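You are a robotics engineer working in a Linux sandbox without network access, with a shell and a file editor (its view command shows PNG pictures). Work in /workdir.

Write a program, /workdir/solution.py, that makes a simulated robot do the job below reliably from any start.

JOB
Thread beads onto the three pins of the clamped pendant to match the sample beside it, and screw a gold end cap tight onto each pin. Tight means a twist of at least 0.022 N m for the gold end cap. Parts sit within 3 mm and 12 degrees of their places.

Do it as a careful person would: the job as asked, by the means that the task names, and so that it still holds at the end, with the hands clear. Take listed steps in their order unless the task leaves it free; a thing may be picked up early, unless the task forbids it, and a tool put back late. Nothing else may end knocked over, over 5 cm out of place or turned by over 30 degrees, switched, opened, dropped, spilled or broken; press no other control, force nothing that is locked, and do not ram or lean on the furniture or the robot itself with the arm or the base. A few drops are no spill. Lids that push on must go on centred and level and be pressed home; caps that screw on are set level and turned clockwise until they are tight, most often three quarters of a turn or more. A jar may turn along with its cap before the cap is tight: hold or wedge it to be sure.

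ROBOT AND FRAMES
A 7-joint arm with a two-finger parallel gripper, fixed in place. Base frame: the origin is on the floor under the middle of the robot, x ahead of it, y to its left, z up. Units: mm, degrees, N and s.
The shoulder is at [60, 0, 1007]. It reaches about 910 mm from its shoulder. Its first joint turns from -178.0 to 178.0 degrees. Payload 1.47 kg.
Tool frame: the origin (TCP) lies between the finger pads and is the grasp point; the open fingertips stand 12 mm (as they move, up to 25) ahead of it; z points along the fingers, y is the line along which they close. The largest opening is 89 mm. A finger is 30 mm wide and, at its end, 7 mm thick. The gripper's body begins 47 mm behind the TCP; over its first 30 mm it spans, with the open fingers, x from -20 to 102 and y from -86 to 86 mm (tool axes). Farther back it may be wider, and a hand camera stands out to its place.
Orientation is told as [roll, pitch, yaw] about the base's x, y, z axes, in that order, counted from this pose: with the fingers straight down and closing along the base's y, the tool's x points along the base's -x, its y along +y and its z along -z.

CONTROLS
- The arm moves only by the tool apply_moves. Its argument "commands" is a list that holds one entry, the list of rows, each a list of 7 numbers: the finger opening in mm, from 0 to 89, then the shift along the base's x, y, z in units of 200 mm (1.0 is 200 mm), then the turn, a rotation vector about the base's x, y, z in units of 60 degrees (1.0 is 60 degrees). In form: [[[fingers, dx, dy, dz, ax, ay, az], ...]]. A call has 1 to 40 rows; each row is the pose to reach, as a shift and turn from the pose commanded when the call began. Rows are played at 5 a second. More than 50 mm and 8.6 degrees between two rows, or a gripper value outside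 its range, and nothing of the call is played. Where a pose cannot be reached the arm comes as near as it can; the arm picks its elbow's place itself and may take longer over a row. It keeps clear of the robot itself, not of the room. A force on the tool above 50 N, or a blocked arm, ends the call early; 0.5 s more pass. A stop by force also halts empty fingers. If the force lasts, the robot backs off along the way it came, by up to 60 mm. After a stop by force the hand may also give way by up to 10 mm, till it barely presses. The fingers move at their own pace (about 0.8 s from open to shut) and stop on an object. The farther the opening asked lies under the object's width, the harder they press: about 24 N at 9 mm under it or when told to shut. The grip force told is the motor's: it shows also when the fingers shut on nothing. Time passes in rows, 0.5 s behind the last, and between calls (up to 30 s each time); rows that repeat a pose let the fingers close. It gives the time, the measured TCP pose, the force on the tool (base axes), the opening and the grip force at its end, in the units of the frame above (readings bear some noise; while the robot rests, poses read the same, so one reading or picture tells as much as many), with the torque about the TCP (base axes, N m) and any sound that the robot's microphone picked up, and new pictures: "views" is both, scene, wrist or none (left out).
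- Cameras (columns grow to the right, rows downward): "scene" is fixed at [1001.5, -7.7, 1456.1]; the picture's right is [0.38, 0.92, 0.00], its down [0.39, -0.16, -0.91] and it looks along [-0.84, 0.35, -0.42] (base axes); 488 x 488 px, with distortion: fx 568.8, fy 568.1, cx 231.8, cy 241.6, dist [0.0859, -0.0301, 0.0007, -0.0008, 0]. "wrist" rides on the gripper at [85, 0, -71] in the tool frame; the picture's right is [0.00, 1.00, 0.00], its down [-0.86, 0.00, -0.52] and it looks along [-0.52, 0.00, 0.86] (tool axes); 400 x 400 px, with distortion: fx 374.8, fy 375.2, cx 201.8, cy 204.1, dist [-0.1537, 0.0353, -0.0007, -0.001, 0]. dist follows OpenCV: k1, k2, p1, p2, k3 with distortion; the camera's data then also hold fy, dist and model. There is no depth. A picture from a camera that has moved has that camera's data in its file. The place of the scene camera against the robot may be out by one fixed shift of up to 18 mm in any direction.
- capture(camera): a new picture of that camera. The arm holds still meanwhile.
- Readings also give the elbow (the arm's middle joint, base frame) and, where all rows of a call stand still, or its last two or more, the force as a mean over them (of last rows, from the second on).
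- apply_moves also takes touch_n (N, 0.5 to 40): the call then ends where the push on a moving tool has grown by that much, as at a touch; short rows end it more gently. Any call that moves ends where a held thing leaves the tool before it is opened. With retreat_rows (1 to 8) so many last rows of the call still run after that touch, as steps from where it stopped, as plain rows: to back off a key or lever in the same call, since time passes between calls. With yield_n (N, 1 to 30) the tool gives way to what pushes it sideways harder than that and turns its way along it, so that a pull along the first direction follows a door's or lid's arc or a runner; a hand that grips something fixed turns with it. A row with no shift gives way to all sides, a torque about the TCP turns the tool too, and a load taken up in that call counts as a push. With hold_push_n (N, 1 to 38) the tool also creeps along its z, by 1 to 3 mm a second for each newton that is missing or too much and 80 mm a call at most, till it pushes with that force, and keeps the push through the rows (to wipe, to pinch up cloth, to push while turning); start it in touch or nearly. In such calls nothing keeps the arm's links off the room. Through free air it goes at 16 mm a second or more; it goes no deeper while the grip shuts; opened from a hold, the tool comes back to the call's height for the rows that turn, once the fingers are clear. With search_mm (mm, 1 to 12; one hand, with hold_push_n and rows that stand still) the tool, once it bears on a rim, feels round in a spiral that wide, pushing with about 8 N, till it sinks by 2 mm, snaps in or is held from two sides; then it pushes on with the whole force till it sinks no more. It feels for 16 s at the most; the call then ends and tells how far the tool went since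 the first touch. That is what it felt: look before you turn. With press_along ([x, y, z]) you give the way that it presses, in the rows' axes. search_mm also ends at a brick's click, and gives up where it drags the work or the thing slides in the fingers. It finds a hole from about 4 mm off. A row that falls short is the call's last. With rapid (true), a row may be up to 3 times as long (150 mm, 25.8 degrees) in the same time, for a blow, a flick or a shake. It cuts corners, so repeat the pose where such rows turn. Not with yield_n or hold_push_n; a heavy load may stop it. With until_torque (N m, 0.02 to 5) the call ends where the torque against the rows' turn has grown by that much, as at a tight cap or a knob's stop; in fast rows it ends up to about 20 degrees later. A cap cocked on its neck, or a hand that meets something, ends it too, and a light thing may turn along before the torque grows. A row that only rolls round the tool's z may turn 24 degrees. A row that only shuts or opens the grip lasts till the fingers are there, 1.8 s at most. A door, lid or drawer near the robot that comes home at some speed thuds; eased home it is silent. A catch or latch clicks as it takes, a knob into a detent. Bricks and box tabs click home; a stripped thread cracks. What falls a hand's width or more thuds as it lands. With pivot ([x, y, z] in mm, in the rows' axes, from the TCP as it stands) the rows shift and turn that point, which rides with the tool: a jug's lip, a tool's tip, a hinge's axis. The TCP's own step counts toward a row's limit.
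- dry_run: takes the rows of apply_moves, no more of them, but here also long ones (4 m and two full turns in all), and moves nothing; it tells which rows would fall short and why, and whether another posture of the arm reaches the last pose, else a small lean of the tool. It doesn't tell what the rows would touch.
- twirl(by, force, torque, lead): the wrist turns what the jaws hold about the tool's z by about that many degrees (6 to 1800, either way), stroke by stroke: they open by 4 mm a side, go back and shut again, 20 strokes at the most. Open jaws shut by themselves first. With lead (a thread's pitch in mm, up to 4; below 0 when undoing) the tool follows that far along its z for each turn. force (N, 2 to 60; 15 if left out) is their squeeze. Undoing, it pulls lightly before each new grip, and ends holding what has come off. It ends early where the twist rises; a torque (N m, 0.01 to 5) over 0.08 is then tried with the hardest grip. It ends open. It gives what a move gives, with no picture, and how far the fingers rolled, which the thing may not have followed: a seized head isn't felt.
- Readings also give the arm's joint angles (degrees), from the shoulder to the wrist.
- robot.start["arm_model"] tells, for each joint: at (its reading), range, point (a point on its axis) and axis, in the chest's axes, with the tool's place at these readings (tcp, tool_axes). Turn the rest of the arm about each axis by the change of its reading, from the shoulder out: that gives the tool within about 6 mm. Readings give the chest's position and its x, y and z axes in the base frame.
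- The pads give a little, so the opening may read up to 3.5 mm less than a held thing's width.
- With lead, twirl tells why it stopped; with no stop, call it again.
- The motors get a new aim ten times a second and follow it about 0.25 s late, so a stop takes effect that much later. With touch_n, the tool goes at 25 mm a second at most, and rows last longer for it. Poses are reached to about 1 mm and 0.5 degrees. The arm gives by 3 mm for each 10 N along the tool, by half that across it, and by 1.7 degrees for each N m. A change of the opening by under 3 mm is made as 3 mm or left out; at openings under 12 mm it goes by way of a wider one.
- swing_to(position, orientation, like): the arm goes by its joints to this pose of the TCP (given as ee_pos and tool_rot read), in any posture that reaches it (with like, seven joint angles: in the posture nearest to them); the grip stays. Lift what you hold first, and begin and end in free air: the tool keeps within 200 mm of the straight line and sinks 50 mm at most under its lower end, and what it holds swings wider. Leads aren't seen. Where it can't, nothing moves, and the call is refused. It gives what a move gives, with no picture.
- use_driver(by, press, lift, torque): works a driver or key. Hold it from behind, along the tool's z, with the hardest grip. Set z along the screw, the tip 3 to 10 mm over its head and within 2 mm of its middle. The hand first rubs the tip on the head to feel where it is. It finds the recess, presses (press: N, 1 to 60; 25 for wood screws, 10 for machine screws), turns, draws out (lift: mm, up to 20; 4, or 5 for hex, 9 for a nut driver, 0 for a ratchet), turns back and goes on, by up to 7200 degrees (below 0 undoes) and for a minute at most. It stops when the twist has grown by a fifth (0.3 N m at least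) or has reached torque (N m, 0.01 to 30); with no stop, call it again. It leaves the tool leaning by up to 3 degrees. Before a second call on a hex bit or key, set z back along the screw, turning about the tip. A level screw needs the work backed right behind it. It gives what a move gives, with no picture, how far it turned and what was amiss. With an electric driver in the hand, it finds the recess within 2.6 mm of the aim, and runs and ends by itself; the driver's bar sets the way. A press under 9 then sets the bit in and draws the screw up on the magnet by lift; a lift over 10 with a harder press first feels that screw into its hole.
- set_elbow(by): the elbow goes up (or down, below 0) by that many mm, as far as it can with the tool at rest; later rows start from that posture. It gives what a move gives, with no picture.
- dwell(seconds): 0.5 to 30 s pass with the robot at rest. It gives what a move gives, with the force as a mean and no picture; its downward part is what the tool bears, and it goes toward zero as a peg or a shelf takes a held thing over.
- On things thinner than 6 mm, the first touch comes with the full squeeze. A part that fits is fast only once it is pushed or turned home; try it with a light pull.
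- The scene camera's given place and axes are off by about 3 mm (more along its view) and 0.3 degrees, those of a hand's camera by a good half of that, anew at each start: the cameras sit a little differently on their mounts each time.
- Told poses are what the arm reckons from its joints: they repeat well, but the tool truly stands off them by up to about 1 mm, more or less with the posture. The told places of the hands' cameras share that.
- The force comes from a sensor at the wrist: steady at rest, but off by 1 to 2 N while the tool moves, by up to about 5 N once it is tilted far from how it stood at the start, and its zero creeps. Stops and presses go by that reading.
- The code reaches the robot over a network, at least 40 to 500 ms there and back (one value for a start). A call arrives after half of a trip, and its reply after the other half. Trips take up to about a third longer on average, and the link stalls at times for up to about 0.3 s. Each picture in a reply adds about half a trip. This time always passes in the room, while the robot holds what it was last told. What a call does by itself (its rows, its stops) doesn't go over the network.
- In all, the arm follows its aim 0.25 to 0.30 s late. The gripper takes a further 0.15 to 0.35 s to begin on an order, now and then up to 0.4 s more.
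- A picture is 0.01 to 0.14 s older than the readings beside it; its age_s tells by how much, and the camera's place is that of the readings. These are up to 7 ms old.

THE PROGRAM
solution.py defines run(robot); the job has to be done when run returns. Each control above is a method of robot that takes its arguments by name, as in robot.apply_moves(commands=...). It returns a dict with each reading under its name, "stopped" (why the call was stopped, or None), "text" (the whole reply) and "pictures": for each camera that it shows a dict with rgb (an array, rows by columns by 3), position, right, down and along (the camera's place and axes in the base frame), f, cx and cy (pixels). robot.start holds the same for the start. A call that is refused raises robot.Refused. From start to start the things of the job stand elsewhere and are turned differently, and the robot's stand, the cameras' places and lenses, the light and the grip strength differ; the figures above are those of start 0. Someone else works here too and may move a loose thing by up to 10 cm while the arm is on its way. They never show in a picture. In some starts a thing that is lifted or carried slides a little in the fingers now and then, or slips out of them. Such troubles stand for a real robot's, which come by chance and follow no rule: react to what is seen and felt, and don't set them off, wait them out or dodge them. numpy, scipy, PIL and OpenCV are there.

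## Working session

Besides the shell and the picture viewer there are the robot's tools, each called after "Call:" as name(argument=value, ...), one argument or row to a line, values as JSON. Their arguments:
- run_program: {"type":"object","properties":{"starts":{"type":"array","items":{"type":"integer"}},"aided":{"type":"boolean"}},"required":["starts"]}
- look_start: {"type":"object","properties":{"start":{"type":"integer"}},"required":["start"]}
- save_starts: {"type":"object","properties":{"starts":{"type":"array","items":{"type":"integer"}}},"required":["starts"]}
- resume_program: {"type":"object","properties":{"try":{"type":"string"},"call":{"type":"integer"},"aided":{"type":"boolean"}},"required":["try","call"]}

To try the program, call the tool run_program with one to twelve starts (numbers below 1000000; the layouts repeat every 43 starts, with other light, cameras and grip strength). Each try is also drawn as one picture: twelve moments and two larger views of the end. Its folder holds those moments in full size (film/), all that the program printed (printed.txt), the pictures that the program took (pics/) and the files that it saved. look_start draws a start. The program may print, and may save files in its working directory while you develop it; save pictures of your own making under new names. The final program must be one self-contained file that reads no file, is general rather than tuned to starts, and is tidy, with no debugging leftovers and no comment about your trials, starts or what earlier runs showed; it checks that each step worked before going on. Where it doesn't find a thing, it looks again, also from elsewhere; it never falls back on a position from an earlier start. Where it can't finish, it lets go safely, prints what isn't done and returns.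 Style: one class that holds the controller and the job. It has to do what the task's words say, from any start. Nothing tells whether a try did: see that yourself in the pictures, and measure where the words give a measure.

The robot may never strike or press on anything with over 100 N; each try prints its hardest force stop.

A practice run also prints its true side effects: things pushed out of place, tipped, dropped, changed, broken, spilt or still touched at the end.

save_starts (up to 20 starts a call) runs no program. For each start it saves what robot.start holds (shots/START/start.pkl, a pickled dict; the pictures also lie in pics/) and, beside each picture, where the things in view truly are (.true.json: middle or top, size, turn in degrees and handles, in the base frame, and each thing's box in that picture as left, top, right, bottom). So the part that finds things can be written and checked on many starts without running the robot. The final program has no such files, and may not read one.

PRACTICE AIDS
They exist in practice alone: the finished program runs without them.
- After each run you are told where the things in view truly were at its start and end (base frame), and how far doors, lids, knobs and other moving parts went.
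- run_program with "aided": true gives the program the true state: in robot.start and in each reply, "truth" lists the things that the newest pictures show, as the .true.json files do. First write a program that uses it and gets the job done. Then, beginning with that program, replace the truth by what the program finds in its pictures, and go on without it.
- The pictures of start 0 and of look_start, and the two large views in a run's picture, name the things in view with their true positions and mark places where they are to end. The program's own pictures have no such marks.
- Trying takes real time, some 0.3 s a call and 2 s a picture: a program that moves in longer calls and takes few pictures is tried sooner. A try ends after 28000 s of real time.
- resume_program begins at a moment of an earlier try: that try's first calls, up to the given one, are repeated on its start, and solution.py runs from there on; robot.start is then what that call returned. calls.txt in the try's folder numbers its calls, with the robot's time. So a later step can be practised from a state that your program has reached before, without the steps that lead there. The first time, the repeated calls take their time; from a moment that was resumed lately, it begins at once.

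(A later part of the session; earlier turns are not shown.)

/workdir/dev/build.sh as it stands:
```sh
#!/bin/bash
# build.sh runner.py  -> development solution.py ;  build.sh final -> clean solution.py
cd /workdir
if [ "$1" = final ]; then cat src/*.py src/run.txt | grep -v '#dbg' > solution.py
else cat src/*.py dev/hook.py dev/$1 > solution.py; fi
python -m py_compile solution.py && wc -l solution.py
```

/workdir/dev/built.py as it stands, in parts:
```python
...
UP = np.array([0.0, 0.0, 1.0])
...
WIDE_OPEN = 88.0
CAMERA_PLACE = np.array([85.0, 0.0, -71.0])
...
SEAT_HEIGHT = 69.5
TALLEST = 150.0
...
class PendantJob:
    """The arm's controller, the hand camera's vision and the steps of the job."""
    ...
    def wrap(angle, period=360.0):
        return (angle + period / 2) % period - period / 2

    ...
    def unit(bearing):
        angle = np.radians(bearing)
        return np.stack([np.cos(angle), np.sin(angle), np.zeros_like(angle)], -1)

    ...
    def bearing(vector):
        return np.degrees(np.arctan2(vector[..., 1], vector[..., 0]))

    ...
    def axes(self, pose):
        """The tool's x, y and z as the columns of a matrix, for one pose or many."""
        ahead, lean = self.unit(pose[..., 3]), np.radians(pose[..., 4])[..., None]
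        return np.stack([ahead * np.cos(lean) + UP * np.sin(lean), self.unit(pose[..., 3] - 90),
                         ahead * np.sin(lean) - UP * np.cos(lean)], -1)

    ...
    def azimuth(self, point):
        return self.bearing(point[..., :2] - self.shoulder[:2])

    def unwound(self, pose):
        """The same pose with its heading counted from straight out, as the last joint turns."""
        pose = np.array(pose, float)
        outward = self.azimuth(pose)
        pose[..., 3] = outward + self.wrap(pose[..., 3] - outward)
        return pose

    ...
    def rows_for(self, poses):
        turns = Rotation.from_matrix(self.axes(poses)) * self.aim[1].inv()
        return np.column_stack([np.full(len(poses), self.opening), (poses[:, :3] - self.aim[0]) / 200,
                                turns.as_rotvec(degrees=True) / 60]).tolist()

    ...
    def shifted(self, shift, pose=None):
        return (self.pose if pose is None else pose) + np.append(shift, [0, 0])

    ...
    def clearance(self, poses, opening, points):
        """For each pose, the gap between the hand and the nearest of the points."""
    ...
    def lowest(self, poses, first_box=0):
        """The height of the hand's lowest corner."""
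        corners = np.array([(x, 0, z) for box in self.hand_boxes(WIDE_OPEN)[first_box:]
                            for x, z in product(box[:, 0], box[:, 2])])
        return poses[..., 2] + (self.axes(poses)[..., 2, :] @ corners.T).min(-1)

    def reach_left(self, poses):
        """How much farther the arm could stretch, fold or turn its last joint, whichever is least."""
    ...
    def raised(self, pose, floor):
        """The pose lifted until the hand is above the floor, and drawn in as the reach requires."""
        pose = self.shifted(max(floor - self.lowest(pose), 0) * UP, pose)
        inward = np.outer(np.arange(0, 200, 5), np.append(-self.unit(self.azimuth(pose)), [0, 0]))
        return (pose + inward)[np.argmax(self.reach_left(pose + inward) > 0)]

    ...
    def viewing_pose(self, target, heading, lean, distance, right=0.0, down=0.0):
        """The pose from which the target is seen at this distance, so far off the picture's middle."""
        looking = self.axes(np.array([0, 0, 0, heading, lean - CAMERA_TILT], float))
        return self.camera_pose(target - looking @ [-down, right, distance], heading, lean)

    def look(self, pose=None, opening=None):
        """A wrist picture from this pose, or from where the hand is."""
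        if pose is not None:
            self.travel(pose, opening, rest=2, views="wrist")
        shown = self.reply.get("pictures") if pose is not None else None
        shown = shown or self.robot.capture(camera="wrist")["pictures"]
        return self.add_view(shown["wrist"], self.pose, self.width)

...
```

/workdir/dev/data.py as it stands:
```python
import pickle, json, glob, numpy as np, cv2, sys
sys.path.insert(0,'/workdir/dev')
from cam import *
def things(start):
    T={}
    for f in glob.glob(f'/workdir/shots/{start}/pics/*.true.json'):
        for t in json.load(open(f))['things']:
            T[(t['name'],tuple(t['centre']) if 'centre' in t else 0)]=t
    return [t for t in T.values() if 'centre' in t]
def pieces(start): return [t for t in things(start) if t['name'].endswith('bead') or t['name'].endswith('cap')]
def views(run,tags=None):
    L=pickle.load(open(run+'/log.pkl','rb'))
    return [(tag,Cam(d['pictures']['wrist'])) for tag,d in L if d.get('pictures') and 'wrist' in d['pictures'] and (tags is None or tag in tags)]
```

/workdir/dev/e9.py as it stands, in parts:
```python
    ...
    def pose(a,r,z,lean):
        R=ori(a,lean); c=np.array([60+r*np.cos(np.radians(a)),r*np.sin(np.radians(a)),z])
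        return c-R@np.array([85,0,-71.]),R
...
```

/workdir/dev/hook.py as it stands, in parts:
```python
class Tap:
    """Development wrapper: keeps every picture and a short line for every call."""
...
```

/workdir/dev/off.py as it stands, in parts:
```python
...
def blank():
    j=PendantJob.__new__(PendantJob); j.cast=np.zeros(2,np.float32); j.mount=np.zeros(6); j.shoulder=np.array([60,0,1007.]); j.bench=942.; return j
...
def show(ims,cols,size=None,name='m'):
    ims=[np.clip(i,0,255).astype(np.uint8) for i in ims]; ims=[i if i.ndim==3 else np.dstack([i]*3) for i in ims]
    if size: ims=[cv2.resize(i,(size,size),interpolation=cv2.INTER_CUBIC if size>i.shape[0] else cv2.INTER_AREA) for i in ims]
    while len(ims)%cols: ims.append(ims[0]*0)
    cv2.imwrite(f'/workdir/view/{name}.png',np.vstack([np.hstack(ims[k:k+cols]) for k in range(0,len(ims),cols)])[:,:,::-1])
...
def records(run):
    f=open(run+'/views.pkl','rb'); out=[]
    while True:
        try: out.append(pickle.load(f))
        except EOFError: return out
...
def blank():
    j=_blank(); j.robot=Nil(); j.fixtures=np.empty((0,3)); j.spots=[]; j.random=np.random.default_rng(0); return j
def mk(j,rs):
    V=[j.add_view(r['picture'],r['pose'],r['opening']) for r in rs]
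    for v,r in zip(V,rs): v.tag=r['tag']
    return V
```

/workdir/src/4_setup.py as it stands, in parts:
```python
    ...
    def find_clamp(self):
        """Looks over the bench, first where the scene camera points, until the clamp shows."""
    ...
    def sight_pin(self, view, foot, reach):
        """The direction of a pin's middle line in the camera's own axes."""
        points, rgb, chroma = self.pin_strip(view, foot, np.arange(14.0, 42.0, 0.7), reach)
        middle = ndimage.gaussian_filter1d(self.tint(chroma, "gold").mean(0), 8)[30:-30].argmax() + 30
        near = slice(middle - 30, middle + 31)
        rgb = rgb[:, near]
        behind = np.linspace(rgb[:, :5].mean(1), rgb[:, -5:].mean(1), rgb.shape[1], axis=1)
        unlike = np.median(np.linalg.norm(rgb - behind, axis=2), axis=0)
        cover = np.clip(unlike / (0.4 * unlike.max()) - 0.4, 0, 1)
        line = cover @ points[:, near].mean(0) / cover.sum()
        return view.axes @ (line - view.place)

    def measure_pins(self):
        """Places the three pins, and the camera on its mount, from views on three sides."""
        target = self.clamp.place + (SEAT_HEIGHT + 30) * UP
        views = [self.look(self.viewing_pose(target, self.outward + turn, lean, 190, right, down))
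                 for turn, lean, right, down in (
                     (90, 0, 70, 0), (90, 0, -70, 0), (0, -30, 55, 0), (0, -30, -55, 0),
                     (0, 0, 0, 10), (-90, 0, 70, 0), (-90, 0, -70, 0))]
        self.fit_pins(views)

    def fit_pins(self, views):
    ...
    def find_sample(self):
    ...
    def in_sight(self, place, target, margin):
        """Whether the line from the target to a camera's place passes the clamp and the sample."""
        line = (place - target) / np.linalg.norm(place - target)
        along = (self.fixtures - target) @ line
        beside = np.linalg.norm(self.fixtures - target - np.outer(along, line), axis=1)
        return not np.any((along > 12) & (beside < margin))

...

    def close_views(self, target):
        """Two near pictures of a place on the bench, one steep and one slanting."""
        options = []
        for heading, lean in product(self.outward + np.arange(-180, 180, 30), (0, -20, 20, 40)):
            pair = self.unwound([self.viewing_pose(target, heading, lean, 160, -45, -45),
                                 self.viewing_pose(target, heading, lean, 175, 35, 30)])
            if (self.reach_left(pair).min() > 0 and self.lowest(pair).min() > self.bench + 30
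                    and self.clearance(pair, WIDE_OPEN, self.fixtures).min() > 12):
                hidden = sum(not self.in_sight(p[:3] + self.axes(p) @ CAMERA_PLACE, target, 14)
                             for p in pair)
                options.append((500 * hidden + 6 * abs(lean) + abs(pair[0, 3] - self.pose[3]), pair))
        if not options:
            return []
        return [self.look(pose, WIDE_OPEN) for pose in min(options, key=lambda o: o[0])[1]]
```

View /workdir/view/m.png

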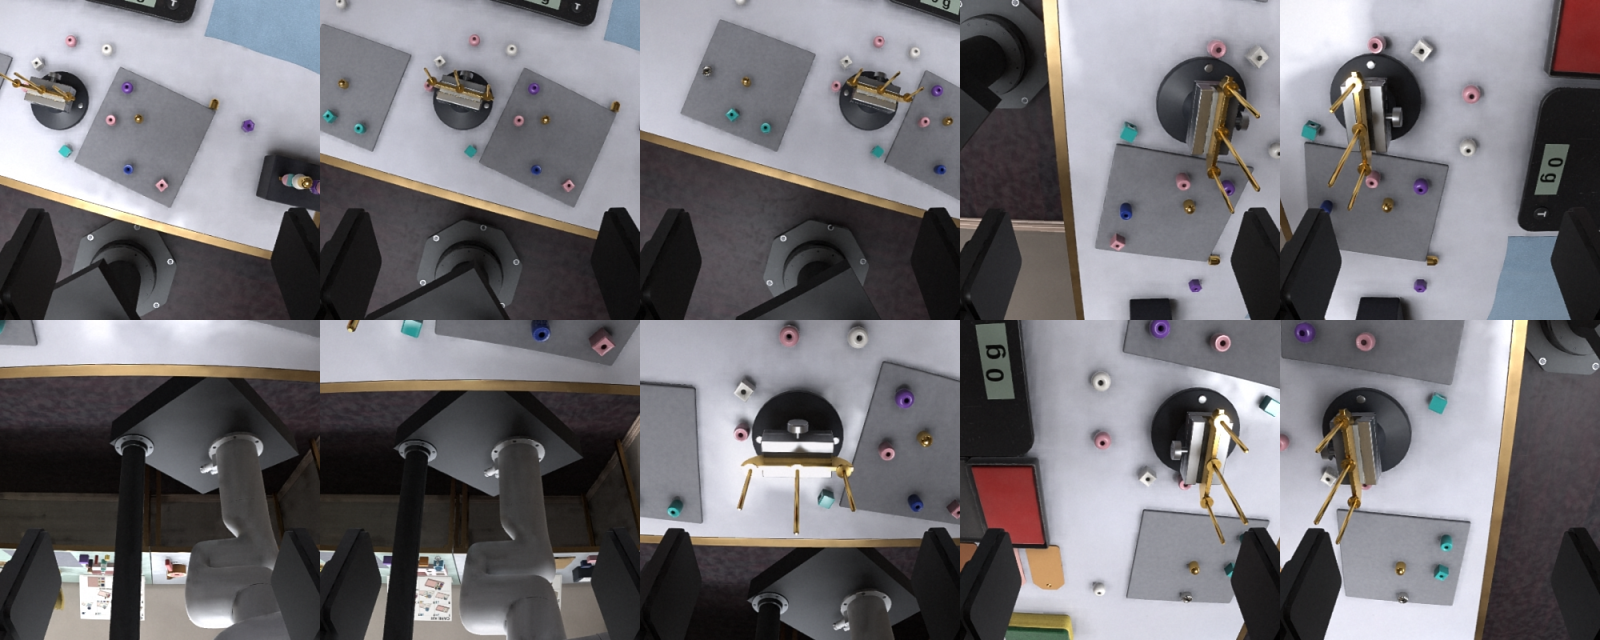

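```bash
cd /workdir/src && python - <<'E'
s=open('4_setup.py').read()
a=s.index("        views = [self.look(self.viewing_pose(target, self.outward + turn"); b=s.index("        self.fit_pins(views)")
s=s[:a]+'''        poses = [self.viewing_pose(target, self.outward + turn, lean, 182, right)
                 for turn, lean, right in ((90, 0, -65), (90, 0, 65), (75, -28, 70), (0, 0, 0),
                                           (-75, -28, -70), (-90, 0, -65), (-90, 0, 65))]
        views = [self.look(self.raised(pose, self.bench + TALLEST - 10)) for pose in poses]
'''+s[b:]
s=s.replace("cover = np.clip(unlike / (0.4 * unlike.max()) - 0.4, 0, 1)","cover = np.clip(unlike / (0.4 * unlike.max() + 1e-6) - 0.4, 1e-6, 1)")
a=s.index("    def close_views")
s=s[:a]+'''    def free_to_look(self, poses):
        return ((self.reach_left(poses) > 0) & (self.lowest(poses) > self.bench + 30)
                & (self.clearance(poses, WIDE_OPEN, self.fixtures) > 12))

    def side_views(self, thing):
        """Two slanting pictures of a row of pins, from as nearly in front or behind as can be."""
        target = thing.place + (SEAT_HEIGHT + 38) * UP
        poses = self.unwound([self.viewing_pose(target, heading, lean, 185, 0, down)
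                              for heading in thing.turn + np.arange(0, 360, 10)
                              for lean, down in ((-25, 20), (-12, 35), (0, 45), (80, -20), (90, 0))])
        poses = poses[self.free_to_look(poses)]
        sights = target - poses[:, :3] - self.axes(poses) @ CAMERA_PLACE
        askew = self.wrap(self.bearing(sights) - thing.turn - 90, 180)
        cost = 1.5 * np.maximum(np.abs(askew) - 20, 0) - sights[:, 2] / 3
        views = []
        for _ in range(2):
            best = np.argmin(cost + np.abs(poses[:, 3:] - self.pose[3:]).sum(1) / 25)
            views.append(self.look(poses[best], WIDE_OPEN))
            cost += 100 * (np.abs(self.wrap(self.bearing(sights) - self.bearing(sights[best]))) < 15)
        return views

    def close_views(self, target):
        """Two near pictures of a place on the bench, one steep and one slanting."""
        options = []
        for heading, lean in product(self.outward + np.arange(-180, 180, 30), (0, -20, 20, 40)):
            pair = self.unwound([self.viewing_pose(target, heading, lean, 160, -45, -45),
                                 self.viewing_pose(target, heading, lean, 175, 35, 30)])
            if self.free_to_look(pair).all():
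                hidden = sum(not self.in_sight(p[:3] + self.axes(p) @ CAMERA_PLACE, target, 14)
                             for p in pair)
                options.append((500 * hidden + 6 * abs(lean) + abs(pair[0, 3] - self.pose[3]), pair))
        if not options:
            return []
        return [self.look(pose, WIDE_OPEN) for pose in min(options, key=lambda o: o[0])[1]]

'''
open('4_setup.py','w').write(s)
E
cd ../dev; cat > r1.py <<'E'


def run(robot):
    j = PendantJob(Tap(robot))
    j.find_clamp()
    try: j.measure_pins()
    except RuntimeError as e: print(e)
    j.find_sample()
    j.side_views(j.model)
    print(j.robot.dry_run(commands=[j.rows_for(np.array([j.shifted([0, 0, 30]), j.shifted(400 * j.unit(j.outward))]))]))
    todo = sorted(j.spots, key=lambda p: j.azimuth(p.place))
    for p in todo:
        print('spot', p.colour, p.place, p.strength)
        j.close_views(p.place)
E
./build.sh r1.py
```

```text
657 solution.py
```

Call:
run_program(
  starts=[21,2,40,39],
)

```text
start 21: the program ran to its end; ended at 88 s after 57 calls; force stops 0; side effects: none; picture: runs/016_start21/film.png
truly, at the start (base frame, mm): pink barrel bead middle [357.0, 425.0, 952.0], turned -35.0 degrees; teal cube bead middle [129.0, 564.0, 951.0], turned -31.0 degrees; white round bead middle [400.0, 518.0, 947.0], turned 161.0 degrees; silver ribbed bead middle [128.0, 637.0, 949.0], turned 105.0 degrees; purple hexagonal bead middle [519.0, 327.0, 946.0], turned 76.0 degrees; pink round bead middle [361.0, 556.0, 947.0], turned 93.0 degrees; blue barrel bead middle [345.0, 356.0, 952.0], turned -35.0 degrees; white cube bead middle [303.0, 552.0, 946.0], turned -128.0 degrees; pink barrel bead middle [273.0, 529.0, 947.0], turned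 -60.0 degrees; teal cube bead middle [279.0, 421.0, 947.0], turned -159.0 degrees; white round bead middle [220.0, 710.0, 947.0], turned 4.0 degrees; gold end cap middle [168.0, 595.0, 952.0], turned -51.0 degrees; gold end cap middle [493.0, 377.0, 946.0], turned -45.0 degrees; gold end cap middle [391.0, 409.0, 952.0], turned -69.0 degrees; teal barrel bead middle [161.0, 525.0, 952.0], turned -31.0 degrees; flocked bead board middle [168.0, 595.0, 942.0], turned -51.0 degrees
truly, at the end (base frame, mm): pink barrel bead middle [357.0, 425.0, 952.0], turned -35.0 degrees; teal cube bead middle [129.0, 564.0, 951.0], turned -31.0 degrees; white round bead middle [400.0, 518.0, 947.0], turned 161.0 degrees; silver ribbed bead middle [128.0, 637.0, 949.0], turned 105.0 degrees; purple hexagonal bead middle [519.0, 327.0, 946.0], turned 76.0 degrees; pink round bead middle [361.0, 556.0, 947.0], turned 93.0 degrees; blue barrel bead middle [345.0, 356.0, 952.0], turned -35.0 degrees; white cube bead middle [303.0, 552.0, 946.0], turned -128.0 degrees; pink barrel bead middle [273.0, 529.0, 947.0], turned -60.0 degrees; teal cube bead middle [279.0, 421.0, 947.0], turned -159.0 degrees; white round bead middle [220.0, 710.0, 947.0], turned 4.0 degrees; gold end cap middle [168.0, 595.0, 952.0], turned -51.0 degrees; gold end cap middle [493.0, 377.0, 946.0], turned -45.0 degrees; gold end cap middle [391.0, 409.0, 952.0], turned -69.0 degrees; pink cube bead middle [374.0, 315.0, 951.0], turned -35.0 degrees; flocked bead board middle [386.0, 385.0, 942.0], turned -55.0 degrees

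start 2: the program ran to its end; ended at 138 s after 58 calls; force stops 0; side effects: none; picture: runs/016_start2/film.png
truly, at the start (base frame, mm): pink barrel bead middle [333.0, 415.0, 947.0], turned -179.0 degrees; teal cube bead middle [89.0, 361.0, 951.0], turned 126.0 degrees; white round bead middle [369.0, 350.0, 947.0], turned -92.0 degrees; silver ribbed bead middle [-14.0, 509.0, 944.0], turned -78.0 degrees; purple hexagonal bead middle [476.0, 225.0, 946.0], turned -105.0 degrees; pink round bead middle [207.0, 391.0, 947.0], turned -134.0 degrees; blue barrel bead middle [296.0, 138.0, 947.0], turned 108.0 degrees; white cube bead middle [56.0, 516.0, 946.0], turned -34.0 degrees; pink barrel bead middle [232.0, 450.0, 947.0], turned 180.0 degrees; teal cube bead middle [208.0, 247.0, 946.0], turned -155.0 degrees; white round bead middle [10.0, 551.0, 947.0], turned -78.0 degrees; gold end cap middle [107.0, 420.0, 952.0], turned 63.0 degrees; gold end cap middle [504.0, 259.0, 947.0], turned -4.0 degrees; gold end cap middle [344.0, 218.0, 952.0], turned 28.0 degrees; teal barrel bead middle [130.0, 355.0, 952.0], turned -20.0 degrees; flocked bead board middle [124.0, 425.0, 942.0], turned -40.0 degrees
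truly, at the end (base frame, mm): pink barrel bead middle [333.0, 415.0, 947.0], turned -179.0 degrees; teal cube bead middle [89.0, 361.0, 951.0], turned 126.0 degrees; white round bead middle [369.0, 350.0, 947.0], turned -92.0 degrees; silver ribbed bead middle [-14.0, 509.0, 944.0], turned -78.0 degrees; purple hexagonal bead middle [476.0, 225.0, 946.0], turned -105.0 degrees; pink round bead middle [207.0, 391.0, 947.0], turned -134.0 degrees; blue barrel bead middle [296.0, 138.0, 947.0], turned 108.0 degrees; white cube bead middle [56.0, 516.0, 946.0], turned -34.0 degrees; pink barrel bead middle [232.0, 450.0, 947.0], turned 180.0 degrees; teal cube bead middle [208.0, 247.0, 946.0], turned -155.0 degrees; white round bead middle [10.0, 551.0, 947.0], turned -78.0 degrees; gold end cap middle [107.0, 420.0, 952.0], turned 63.0 degrees; gold end cap middle [504.0, 259.0, 947.0], turned -4.0 degrees; gold end cap middle [344.0, 218.0, 952.0], turned 28.0 degrees; flocked bead board middle [124.0, 425.0, 942.0], turned -40.0 degrees; teal barrel bead middle [130.0, 355.0, 952.0], turned -20.0 degrees
truly, parts that move: bench scale tare button slides from 0 (shut) to 2 (open) mm: -0 at the start, -0 to -0 on the way, -0 at the end

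start 40: the program ran to its end; ended at 138 s after 57 calls; force stops 0; side effects: none; picture: runs/016_start40/film.png
truly, at the start (base frame, mm): pink barrel bead middle [489.0, 148.0, 947.0], turned 66.0 degrees; teal cube bead middle [341.0, 248.0, 951.0], turned -69.0 degrees; white round bead middle [485.0, -97.0, 952.0], turned 131.0 degrees; silver ribbed bead middle [371.0, 395.0, 944.0], turned 57.0 degrees; purple hexagonal bead middle [419.0, -193.0, 946.0], turned 160.0 degrees; pink round bead middle [442.0, 199.0, 952.0], turned -69.0 degrees; blue barrel bead middle [311.0, 8.0, 947.0], turned 7.0 degrees; white cube bead middle [478.0, 236.0, 947.0], turned 69.0 degrees; pink barrel bead middle [392.0, 198.0, 952.0], turned -69.0 degrees; teal cube bead middle [360.0, -53.0, 951.0], turned -66.0 degrees; white round bead middle [472.0, 378.0, 947.0], turned 105.0 degrees; gold end cap middle [391.0, 248.0, 952.0], turned -89.0 degrees; gold end cap middle [518.0, -105.0, 947.0], turned 170.0 degrees; gold end cap middle [407.0, -107.0, 951.0], turned 92.0 degrees; pink cube bead middle [363.0, -140.0, 951.0], turned -72.0 degrees; flocked bead board middle [414.0, -91.0, 942.0], turned -89.0 degrees
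truly, at the end (base frame, mm): teal cube bead middle [341.0, 248.0, 951.0], turned -69.0 degrees; white round bead middle [485.0, -97.0, 952.0], turned 131.0 degrees; silver ribbed bead middle [371.0, 395.0, 944.0], turned 57.0 degrees; purple hexagonal bead middle [419.0, -193.0, 946.0], turned 160.0 degrees; blue barrel bead middle [311.0, 8.0, 947.0], turned 7.0 degrees; white cube bead middle [478.0, 236.0, 947.0], turned 69.0 degrees; teal cube bead middle [360.0, -53.0, 951.0], turned -66.0 degrees; white round bead middle [472.0, 378.0, 947.0], turned 105.0 degrees; gold end cap middle [391.0, 248.0, 952.0], turned -89.0 degrees; gold end cap middle [407.0, -107.0, 951.0], turned 92.0 degrees; flocked bead board middle [391.0, 248.0, 942.0], turned -89.0 degrees; teal barrel bead middle [342.0, 198.0, 952.0], turned -69.0 degrees; sponge middle [600.0, 395.0, 956.0]; tan leather gift tag middle [575.0, 265.0, 941.0], turned -90.0 degrees; pink leather gift tag middle [627.0, 265.0, 941.0], turned -90.0 degrees; brown leather gift tag middle [679.0, 265.0, 941.0], turned -90.0 degrees
truly, parts that move: bench scale tare button slides from 0 (shut) to 2 (open) mm: -0 at the start, -0 to -0 on the way, -0 at the end

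start 39: the program ran to its end; ended at 156 s after 56 calls; force stops 0; side effects: none; picture: runs/016_start39/film.png
truly, at the start (base frame, mm): teal cube bead middle [-6.0, 501.0, 946.0], turned 125.0 degrees; white round bead middle [315.0, 481.0, 947.0], turned -66.0 degrees; silver ribbed bead middle [41.0, 626.0, 949.0], turned -153.0 degrees; purple hexagonal bead middle [344.0, 316.0, 951.0], turned 41.0 degrees; pink round bead middle [202.0, 630.0, 947.0], turned -27.0 degrees; blue barrel bead middle [257.0, 331.0, 952.0], turned 54.0 degrees; white cube bead middle [125.0, 653.0, 951.0], turned 6.0 degrees; pink barrel bead middle [86.0, 425.0, 947.0], turned 112.0 degrees; teal cube bead middle [181.0, 329.0, 947.0], turned 134.0 degrees; white round bead middle [91.0, 715.0, 947.0], turned -76.0 degrees; gold end cap middle [99.0, 593.0, 952.0], turned -34.0 degrees; gold end cap middle [447.0, 372.0, 947.0], turned -73.0 degrees; gold end cap middle [294.0, 341.0, 952.0], turned -45.0 degrees; pink cube bead middle [294.0, 270.0, 951.0], turned -25.0 degrees; sample pendant stand middle [467.0, 253.0, 1014.0], turned -14.0 degrees; flocked bead board middle [294.0, 341.0, 942.0], turned -45.0 degrees
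truly, at the end (base frame, mm): teal cube bead middle [-6.0, 501.0, 946.0], turned 125.0 degrees; white round bead middle [368.0, 436.0, 947.0], turned -66.0 degrees; silver ribbed bead middle [41.0, 626.0, 949.0], turned -153.0 degrees; purple hexagonal bead middle [344.0, 316.0, 951.0], turned 41.0 degrees; pink round bead middle [202.0, 630.0, 947.0], turned -27.0 degrees; blue barrel bead middle [257.0, 331.0, 952.0], turned 54.0 degrees; white cube bead middle [125.0, 653.0, 951.0], turned 6.0 degrees; pink barrel bead middle [86.0, 425.0, 947.0], turned 112.0 degrees; teal cube bead middle [181.0, 329.0, 947.0], turned 134.0 degrees; white round bead middle [91.0, 715.0, 947.0], turned -76.0 degrees; gold end cap middle [99.0, 593.0, 952.0], turned -34.0 degrees; gold end cap middle [447.0, 372.0, 947.0], turned -73.0 degrees; gold end cap middle [294.0, 341.0, 952.0], turned -45.0 degrees; teal barrel bead middle [113.0, 524.0, 952.0], turned -14.0 degrees; flocked bead board middle [99.0, 593.0, 942.0], turned -34.0 degrees; tan leather gift tag middle [184.0, 700.0, 941.0], turned -45.0 degrees
truly, parts that move: bench scale tare button slides from 0 (shut) to 2 (open) mm: -0 at the start, -0 to -0 on the way, -0 at the end
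```

```bash
cd /workdir/runs; for s in 21 2 40 39; do echo == $s; grep -v '^[0-9]* apply\|^# view\|^# spot\|swing' 016_start$s/calls.log | cut -c1-420; grep -c '^# spot' 016_start$s/calls.log;  grep '^# spot' 016_start$s/calls.log | awk '{printf "%s:%.2f ", $3,$NF}'; echo; grep -o ' e=[0-9]*' 016_start$s/calls.log | sort | head -1; done
```

```text
== 21
# clamp namespace(match=np.float32(0.67869693), turn=np.float64(136.0), place=array([306.52, 484.88, 940.  ])) 940.0 [-0.   -0.06]
# pins [[ 327.65  464.2  1009.5 ]
 [ 303.59  488.11 1009.5 ]
 [ 279.7   512.12 1009.5 ]] [ 0.5  -2.08 -3.4  -0.09 -0.01  0.11] 0.08901495215275901 [[ 0.09 -0.04  0.18 -0.01  0.37 -0.01  0.01]
 [-0.02 -0.12  0.07 -0.11 -0.18  0.02  0.11]
 [-0.1  -0.14  0.09 -0.05  0.25 -0.24 -0.07]]
# tips [1059.5  1058.75 1058.5  1059.75 1058.75 1058.   1059.25]
# tips [1080.5  1104.25 1074.5  1078.5  1071.   1081.   1080.25]
# tips [1060.75 1058.5  1058.75 1058.   1060.25 1071.25 1059.25]
# bench 944.0
# sample namespace(match=np.float32(0.7246436), turn=np.float64(136.0), place=array([534.52, 226.88, 944.  ]))
20 dry_run would fall short: row 2 (row 2: joint 1 at its end (1 is at the shoulder); short by 84.0 mm and 0.0 degrees; another posture of the arm reaches the last pose)
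# {'stopped': None, 'text': 'would fall short: row 2 (row 2: joint 1 at its end (1 is at the shoulder); short by 84.0 mm and 0.0 degrees; another posture of the arm reaches the last pose)', 'would fall short': 'row 2 (row 2: joint 1 at its end (1 is at the shoulder); short by 84.0 mm and 0.0 degrees; another posture of the arm reaches the last pose)', 'pictures': {}}
# travel short [ 510.1   223.5  1167.    100.01   52.  ] [ 533.07  368.03 1051.02  165.02  -20.  ] None
22 capture 
# travel short [ 509.4   224.2  1166.3   100.51   51.6 ] [ 455.54  305.96 1002.17  165.02  -20.  ] None
# travel short [ 509.9  242.8 1148.4   95.6   42. ] [ 519.42  325.26 1042.32   75.02    0.  ] None
# travel short [ 503.2   258.5  1134.8    93.49   38.2 ] [ 460.75  415.51 1016.55   75.02    0.  ] None
# travel short [ 502.5   258.2  1133.5    93.86   38.3 ] [ 431.51  316.4  1042.32  135.02    0.  ] None
# travel short [ 486.2  261.5 1125.    97.1   35. ] [ 324.03  310.71 1016.55  135.02    0.  ] None
# travel short [ 484.6   263.9  1121.7    97.89   35.  ] [ 468.42  390.59 1022.86  135.02   20.  ] None
# travel short [ 476.7   269.6  1116.2    99.89   34.5 ] [ 357.77  388.07 1023.27  135.02   20.  ] None
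# travel short [ 475.5   269.6  1120.6    99.79   34.5 ] [ 289.19  320.83 1042.32  -14.98    0.  ] None
31 capture 
# travel short [ 456.8   287.3  1111.7    79.26   28.7 ] [ 379.43  379.5  1016.55  -14.98    0.  ] None
33 capture 
# travel short [ 455.7   287.5  1110.7    78.75   28.7 ] [ 375.15  411.33 1051.02  -14.98  -20.  ] None
35 capture 
# travel short [ 455.5   288.2  1109.6    77.65   28.7 ] [ 452.68  473.4  1002.17  -14.98  -20.  ] None
37 capture 
# travel short [ 432.6   291.5  1103.3    67.53   26.6 ] [ 199.66  358.93 1042.32  -44.98    0.  ] None
39 capture 
# travel short [ 430.1   292.5  1102.2    66.03   26.6 ] [ 307.15  364.62 1016.55  -44.98    0.  ] None
41 capture 
# travel short [ 427.8   292.1  1101.6    65.04   26.5 ] [ 239.07  394.62 1051.02  -44.98  -20.  ] None
43 capture 
# travel short [ 426.5   291.   1113.3    65.04   26.5 ] [ 337.25  409.6  1002.17  -44.98  -20.  ] None
45 capture 
# travel short [ 425.5  289.6 1124.6   65.1   26.9] [ 240.36  628.12 1022.86   75.02   20.  ] None
# travel short [ 424.8   288.7  1137.3    65.14   27.3 ] [ 182.85  722.68 1023.27   75.02   20.  ] None
# travel short [ 420.8   291.2  1136.9    66.26   27.3 ] [ 218.64  524.54 1042.32  135.02    0.  ] None
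# travel short [ 408.5   298.3  1134.4    68.76   26.6 ] [ 111.15  518.86 1016.55  135.02    0.  ] None
# travel short [ 404.4   301.   1132.1    68.72   26.4 ] [ 168.37  532.77 1042.32   45.02    0.  ] None
# travel short [ 402.2   301.   1137.5    68.76   26.6 ] [ 162.68  640.26 1016.55   45.02    0.  ] None
# travel short [ 394.    306.2  1133.7    68.81   26.2 ] [ 158.47  509.3  1042.32   75.02    0.  ] None
# travel short [ 390.1   307.8  1137.7    68.73   25.9 ] [  99.8   599.54 1016.55   75.02    0.  ] None
# travel short [ 385.7   310.1  1135.6    67.73   25.9 ] [  64.78  631.08 1042.32  -44.98    0.  ] None
55 capture 
# travel short [ 383.6   311.3  1137.     66.81   26.2 ] [ 172.27  636.77 1016.55  -44.98    0.  ] None
57 capture 
19
purple:0.88 gold:0.81 pink:0.89 gold:0.80 blue:0.65 purple:0.88 pink:0.86 pale:0.89 pale:0.47 pink:0.91 teal:0.84 pale:0.89 pink:0.85 pale:0.90 teal:0.71 gold:0.76 gold:0.47 teal:0.83 pale:0.83 
 e=1168
== 2
# clamp namespace(match=np.float32(0.62878865), turn=np.float64(140.0), place=array([237.27, 354.03, 947.9 ])) 947.9 [-0.01  0.01]
# pins [[ 260.49  324.46 1017.4 ]
 [ 236.51  348.36 1017.4 ]
 [ 212.54  372.38 1017.4 ]] [-1.74 -0.29 -1.44  0.   -0.06 -0.04] 0.09154751946025552 [[ 0.06 -0.13 -0.12  0.   -0.85  0.11 -0.05]
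 [-0.11  0.12 -0.08  0.08 -0.46  0.08  0.09]
 [ 0.03  0.12  0.04  0.1   0.83 -0.05 -0.06]]
# tips [1060.65 1060.4  1059.9  1060.9  1101.9  1059.9  1058.4 ]
# tips [1112.15 1081.15 1080.9  1081.9  1081.4  1082.4  1093.15]
# tips [1060.9  1060.4  1059.9  1060.65 1068.65 1061.15 1060.65]
# bench 945.9
# sample namespace(match=np.float32(0.77908856), turn=np.float64(144.0), place=array([402.27,  93.03, 945.9 ]))
20 dry_run would fall short: row 2 (row 2: the arm is stretched; short by 273.0 mm and 0.0 degrees; no clear posture reaches the last pose from here)
# {'stopped': None, 'text': 'would fall short: row 2 (row 2: the arm is stretched; short by 273.0 mm and 0.0 degrees; no clear posture reaches the last pose from here)', 'would fall short': 'row 2 (row 2: the arm is stretched; short by 273.0 mm and 0.0 degrees; no clear posture reaches the last pose from here)', 'pictures': {}}
20
purple:0.89 pink:0.88 blue:0.50 gold:0.78 gold:0.76 purple:0.88 pale:0.89 pink:0.85 teal:0.67 pink:0.84 pink:0.89 teal:0.66 gold:0.53 gold:0.73 teal:0.73 gold:0.51 pale:0.54 pale:0.81 pale:0.87 pale:0.69 
 e=1219
== 40
# clamp namespace(match=np.float32(0.6339214), turn=np.float64(92.0), place=array([417.75,  81.01, 951.9 ])) 951.9 [0.08 0.08]
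# pins [[ 411.88   46.8  1021.4 ]
 [ 411.98   80.74 1021.4 ]
 [ 412.24  114.62 1021.4 ]] [-2.08  1.22  3.13  0.01 -0.01 -0.08] 0.11739937425148383 [[ 0.05 -0.03 -0.21  0.01 -0.17  0.05 -0.06]
 [-0.13  0.28 -0.18  0.05 -1.06  0.02  0.15]
 [ 0.08  0.12  0.02  0.13  0.91  0.01 -0.13]]
# tips [1067.4  1116.15 1059.9  1057.4  1061.15 1061.9  1057.4 ]
# tips [1081.9  1080.65 1080.4  1081.15 1081.4  1081.15 1080.4 ]
# tips [1061.4  1058.4  1059.15 1058.15 1059.9  1060.15 1060.15]
# bench 945.9
# sample namespace(match=np.float32(0.76982087), turn=np.float64(76.0), place=array([ 390.75, -242.99,  945.9 ]))
20 dry_run would fall short: row 2 (row 2: the arm is stretched; short by 379.0 mm and 0.0 degrees; no clear posture reaches the last pose from here)
# {'stopped': None, 'text': 'would fall short: row 2 (row 2: the arm is stretched; short by 379.0 mm and 0.0 degrees; no clear posture reaches the last pose from here)', 'would fall short': 'row 2 (row 2: the arm is stretched; short by 379.0 mm and 0.0 degrees; no clear posture reaches the last pose from here)', 'pictures': {}}
18
purple:0.87 pink:0.88 gold:0.85 gold:0.76 pale:0.86 teal:0.83 purple:0.87 blue:0.55 pink:0.86 pink:0.93 pale:0.91 pink:0.87 teal:0.74 gold:0.76 pale:0.53 teal:0.83 pale:0.89 pale:0.66 
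 e=1210
== 39
# clamp namespace(match=np.float32(0.74573463), turn=np.float64(136.0), place=array([200.9 , 456.33, 944.  ])) 944.0 [ 0.04 -0.  ]
# pins [[ 225.05  431.85 1013.5 ]
 [ 201.11  455.75 1013.5 ]
 [ 177.15  480.03 1013.5 ]] [-0.56  0.66 -2.51 -0.26 -0.04 -0.  ] 0.09647557863729617 [[ 0.16 -0.11  0.16 -0.09  0.21 -0.03 -0.  ]
 [-0.18 -0.1   0.12 -0.06 -0.13 -0.06  0.1 ]
 [ 0.04 -0.09  0.1  -0.08  0.51 -0.1  -0.02]]
# tips [1065.5  1061.25 1058.5  1079.75 1068.   1061.5  1062.  ]
# tips [1082.   1082.75 1079.75 1082.25 1082.25 1082.75 1083.  ]
# tips [1061.   1061.5  1060.   1060.   1060.75 1061.75 1062.  ]
# bench 944.0
# sample namespace(match=np.float32(0.78879356), turn=np.float64(164.0), place=array([467.9 , 255.33, 944.  ]))
21 dry_run would fall short: row 2 (row 2: the arm is stretched; short by 170.0 mm and 0.0 degrees; no clear posture reaches the last pose from here)
# {'stopped': None, 'text': 'would fall short: row 2 (row 2: the arm is stretched; short by 170.0 mm and 0.0 degrees; no clear posture reaches the last pose from here)', 'would fall short': 'row 2 (row 2: the arm is stretched; short by 170.0 mm and 0.0 degrees; no clear posture reaches the last pose from here)', 'pictures': {}}
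19
gold:0.78 purple:0.90 pink:0.81 gold:0.80 pale:0.54 blue:0.69 purple:0.89 pale:0.89 pink:0.80 teal:0.79 pink:0.91 pale:0.89 teal:0.84 gold:0.77 pink:0.74 gold:0.48 pale:0.90 pale:0.79 teal:0.75 
 e=1205
```

```bash
cd /workdir/runs; grep '^[0-9]* apply' 016_start21/calls.log | sed -n '10,22p' | sed 's/F=.*w=/w=/' | cut -c1-200; echo;  grep '^[0-9]* apply' 016_start39/calls.log | sed -n '17,60p' | sed 's/F=.*j=/j=/; s/apply//' | cut -c1-200; cd ../dev; python - <<'E'
from off import *
ims=[]
for s in (21,2,40,39):
    j=blank(); V=mk(j,[r for r in records(f'/workdir/runs/016_start{s}') if 'side_views' in r['tag']])
    ims+=[v.rgb for v in V]; print([v.pose for v in V])
show(ims,4,400)
E
```

```text
11 apply 6  t=29.1 p=[350.8, 512.7, 1124.8] r=[-0.1, -0.1, 135.9] w=88.7/0.0 j=[50, 30, 18, 51, -9, 100, 109] e=1236  
12 apply 16  t=34.4 p=[514.2, 225.7, 1239.8] r=[0.1, 31.0, -134.9] w=88.7/0.0 j=[27, -12, -4, 97, 11, 67, -25] e=1304  
13 apply 7  t=36.5 p=[420.7, 319.9, 1239.2] r=[0.2, 31.0, -134.9] w=88.7/0.0 j=[33, -19, 6, 103, 5, 65, -7] e=1301  
14 apply 6  t=38.5 p=[327.4, 412.4, 1239.0] r=[0.2, 31.0, -135.0] w=88.7/0.1 j=[36, -17, 19, 101, 0, 65, 11] e=1301  
15 apply 6  t=40.4 p=[234.0, 505.4, 1239.3] r=[-0.2, 31.1, -135.1] w=88.7/0.0 j=[39, -7, 35, 90, -11, 69, 31] e=1303  
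16 apply 7  t=42.5 p=[140.9, 599.2, 1239.5] r=[-0.1, 31.1, -135.1] w=88.7/0.0 j=[57, 17, 46, 65, -37, 84, 52] e=1276  
17 apply 6  t=44.5 p=[48.7, 622.0, 1239.0] r=[0.0, 31.1, -135.0] w=88.7/0.1 j=[77, 27, 44, 49, -48, 94, 60] e=1250  
18 apply 21  t=51.1 p=[473.6, 164.4, 1061.9] r=[-3.6, 90.0, -137.5] w=88.7/0.0 j=[91, -41, -93, 163, -48, -50, -17] e=1226  
19 apply 6  t=53.1 p=[499.3, 146.5, 1062.3] r=[-44.9, 89.8, -159.1] w=88.7/0.1 j=[102, -54, -107, 130, -110, -42, 34] e=1168  
21 apply 17  t=56.3 p=[510.1, 223.5, 1167.0] r=[0.5, 52.0, -79.6] w=88.7/0.1 j=[173, -47, -134, 34, -162, -94, 107] e=1178  
23 apply 19  t=57.6 p=[509.4, 224.2, 1166.3] r=[0.5, 51.6, -79.1] w=88.7/0.1 j=[174, -48, -135, 32, -162, -95, 107] e=1175  
24 apply 12  t=59.2 p=[509.9, 242.8, 1148.4] r=[0.0, 42.0, -84.4] w=88.7/0.1 j=[176, -44, -134, 37, -172, -91, 114] e=1192  
25 apply 10  t=60.5 p=[503.2, 258.5, 1134.8] r=[0.5, 38.2, -86.2] w=88.7/0.1 j=[175, -40, -133, 46, -174, -85, 117] e=1209  

18  17  t=54.6 p=[473.6, 312.1, 1110.1] r=[0.1, -25.0, -95.8] j=[27, 34, 36, 50, -34, 122, -35] e=1226  
19  15  t=58.6 p=[466.0, 240.3, 1137.3] r=[0.3, -24.9, 164.6] j=[4, 21, 26, 63, 9, 115, 48] e=1263  
20  13  t=62.0 p=[471.6, 198.2, 1110.0] r=[-0.1, -24.9, 94.0] j=[-6, -10, 17, 108, 28, 80, 93] e=1304  
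22  13  t=65.9 p=[382.9, 428.2, 1023.0] r=[-0.1, 19.8, 104.9] j=[30, 29, 42, 74, -30, 100, 146] e=1243  
23  6  t=68.1 p=[480.7, 373.9, 1023.7] r=[-0.1, 19.8, 104.8] j=[24, 32, 37, 70, -33, 98, 134] e=1235  
24  13  t=71.7 p=[265.9, 291.3, 1022.8] r=[0.0, 20.1, 164.6] j=[24, -34, 35, 137, 0, 66, 71] e=1273  
25  6  t=73.8 p=[361.1, 348.6, 1023.3] r=[0.0, 20.1, 164.6] j=[14, -12, 41, 120, -13, 62, 75] e=1302  
26  12  t=77.2 p=[296.9, 209.2, 1042.6] r=[-0.1, 0.0, -135.0] j=[30, -32, 9, 134, 5, 78, -8] e=1282  
27  7  t=79.5 p=[291.7, 317.0, 1016.7] r=[-0.2, 0.0, -135.0] j=[32, -17, 19, 126, 6, 71, 4] e=1301  
28  8  t=82.1 p=[266.9, 288.1, 1042.2] r=[0.2, 0.1, -165.2] j=[28, -26, 21, 128, 9, 77, 30] e=1291  
29  7  t=84.5 p=[316.7, 384.4, 1016.8] r=[0.2, 0.1, -165.2] j=[27, -3, 29, 112, 2, 71, 40] e=1302  
30  9  t=87.2 p=[194.0, 189.7, 1041.7] r=[0.1, 0.0, -165.1] j=[33, -52, 14, 144, 11, 88, 26] e=1227  
31  6  t=89.4 p=[243.0, 284.8, 1016.4] r=[0.1, -0.1, -165.1] j=[30, -30, 23, 134, 12, 74, 31] e=1285  
32  8  t=92.0 p=[205.4, 298.1, 1042.5] r=[0.0, 0.2, 164.8] j=[25, -35, 30, 131, 17, 80, 62] e=1274  
33  6  t=94.1 p=[296.0, 356.4, 1016.5] r=[0.0, 0.1, 164.8] j=[18, -12, 36, 119, 7, 71, 66] e=1302  
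34  6  t=96.3 p=[276.0, 370.1, 1051.7] r=[0.0, -20.1, 164.8] j=[17, -5, 31, 108, 20, 86, 60] e=1303  
35  7  t=98.7 p=[352.9, 432.5, 1001.5] r=[0.1, -20.1, 164.8] j=[21, 18, 32, 92, 9, 81, 65] e=1272  
36  8  t=101.2 p=[287.3, 427.4, 1042.1] r=[-0.1, -0.2, -165.1] j=[25, 1, 37, 103, -1, 76, 48] e=1299  
37  6  t=103.4 p=[336.6, 523.4, 1016.6] r=[0.0, -0.2, -165.2] j=[36, 28, 36, 77, -16, 80, 57] e=1247  
38  17  t=107.8 p=[120.4, 327.7, 1042.3] r=[-0.1, 0.0, 134.8] j=[34, -37, 35, 131, 20, 81, 105] e=1268  
39  6  t=109.9 p=[228.2, 333.2, 1016.9] r=[-0.1, 0.0, 134.8] j=[26, -24, 32, 129, 13, 73, 96] e=1292  
40  16  t=114.1 p=[250.1, 483.5, 1135.7] r=[0.3, 12.6, -132.2] j=[34, -1, 36, 93, -5, 76, 24] e=1300  
41  13  t=117.5 p=[264.1, 575.4, 1022.7] r=[0.2, 19.8, -75.1] j=[32, 17, 40, 96, 0, 54, -36] e=1275  
42  6  t=119.7 p=[167.3, 628.6, 1023.1] r=[-0.2, 20.1, -75.3] j=[44, 22, 40, 91, -7, 53, -21] e=1263  
43  8  t=122.2 p=[207.2, 637.2, 1022.8] r=[-0.1, 20.3, -45.1] j=[41, 36, 45, 73, -8, 68, -55] e=1224  
44  6  t=124.4 p=[96.2, 634.6, 1023.1] r=[0.0, 20.1, -45.3] j=[46, 29, 48, 84, -7, 62, -46] e=1247  
45  9  t=127.2 p=[149.5, 552.4, 1051.5] r=[0.0, -20.1, -45.3] j=[67, 35, 35, 59, -32, 107, -40] e=1224  
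46  7  t=129.5 p=[50.8, 537.7, 1002.1] r=[-0.1, -20.1, -45.2] j=[71, 31, 38, 74, -28, 99, -27] e=1236  
47  6  t=131.7 p=[160.7, 596.2, 1042.7] r=[0.0, -0.1, -45.1] j=[55, 32, 39, 68, -20, 87, -44] e=1234  
48  6  t=133.8 p=[52.5, 591.3, 1016.3] r=[0.0, -0.1, -45.1] j=[61, 29, 42, 78, -19, 81, -33] e=1245  
49  12  t=137.3 p=[114.0, 481.3, 1042.1] r=[0.1, 0.0, 14.8] j=[34, 1, 51, 104, -1, 75, -110] e=1299  
50  6  t=139.6 p=[65.3, 384.8, 1016.7] r=[0.1, -0.1, 14.8] j=[37, -26, 44, 126, 19, 74, -122] e=1286  
51  17  t=144.0 p=[152.8, 660.0, 1022.8] r=[-0.1, 20.1, -75.2] j=[49, 29, 41, 82, -13, 56, -16] e=1244  
52  6  t=146.2 p=[55.7, 713.0, 1022.8] r=[-0.1, 20.1, -75.2] j=[66, 39, 37, 66, -21, 62, -6] e=1208  
53  8  t=148.7 p=[101.8, 630.9, 1042.7] r=[0.2, 0.0, -45.1] j=[66, 40, 39, 54, -24, 92, -38] e=1205  
54  6  t=150.9 p=[-5.7, 626.1, 1016.1] r=[0.0, -0.1, -45.1] j=[73, 38, 40, 62, -24, 87, -27] e=1211  
55  7  t=153.3 p=[55.8, 505.3, 1041.8] r=[0.0, 0.0, -45.1] j=[48, 7, 45, 99, -5, 76, -41] e=1293  
56  6  t=155.4 p=[-51.6, 499.7, 1016.7] r=[0.0, 0.0, -45.1] j=[56, 10, 50, 101, -8, 73, -26] e=1290  
[array([ 473.6,  164.4, 1061.9,   46.1,   90. ]), array([ 499.3 ,  146.5 , 1062.3 ,   65.8 ,   89.86])]
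[array([ 443.3,  133. , 1112.1,   44.2,  -24.8]), array([ 427.4 ,  144.5 , 1111.9 ,   64.16,  -25.1 ])]
[array([ 448.1 , -247.  , 1111.2 ,   -3.91,  -25.3 ]), array([ 443.9 , -266.5 , 1112.3 ,  -23.87,  -25.  ])]
[array([ 473.6 ,  312.1 , 1110.1 ,   84.24,  -25.  ]), array([ 471.6 ,  198.2 , 1110.  ,  -86.04,  -24.9 ])]
```

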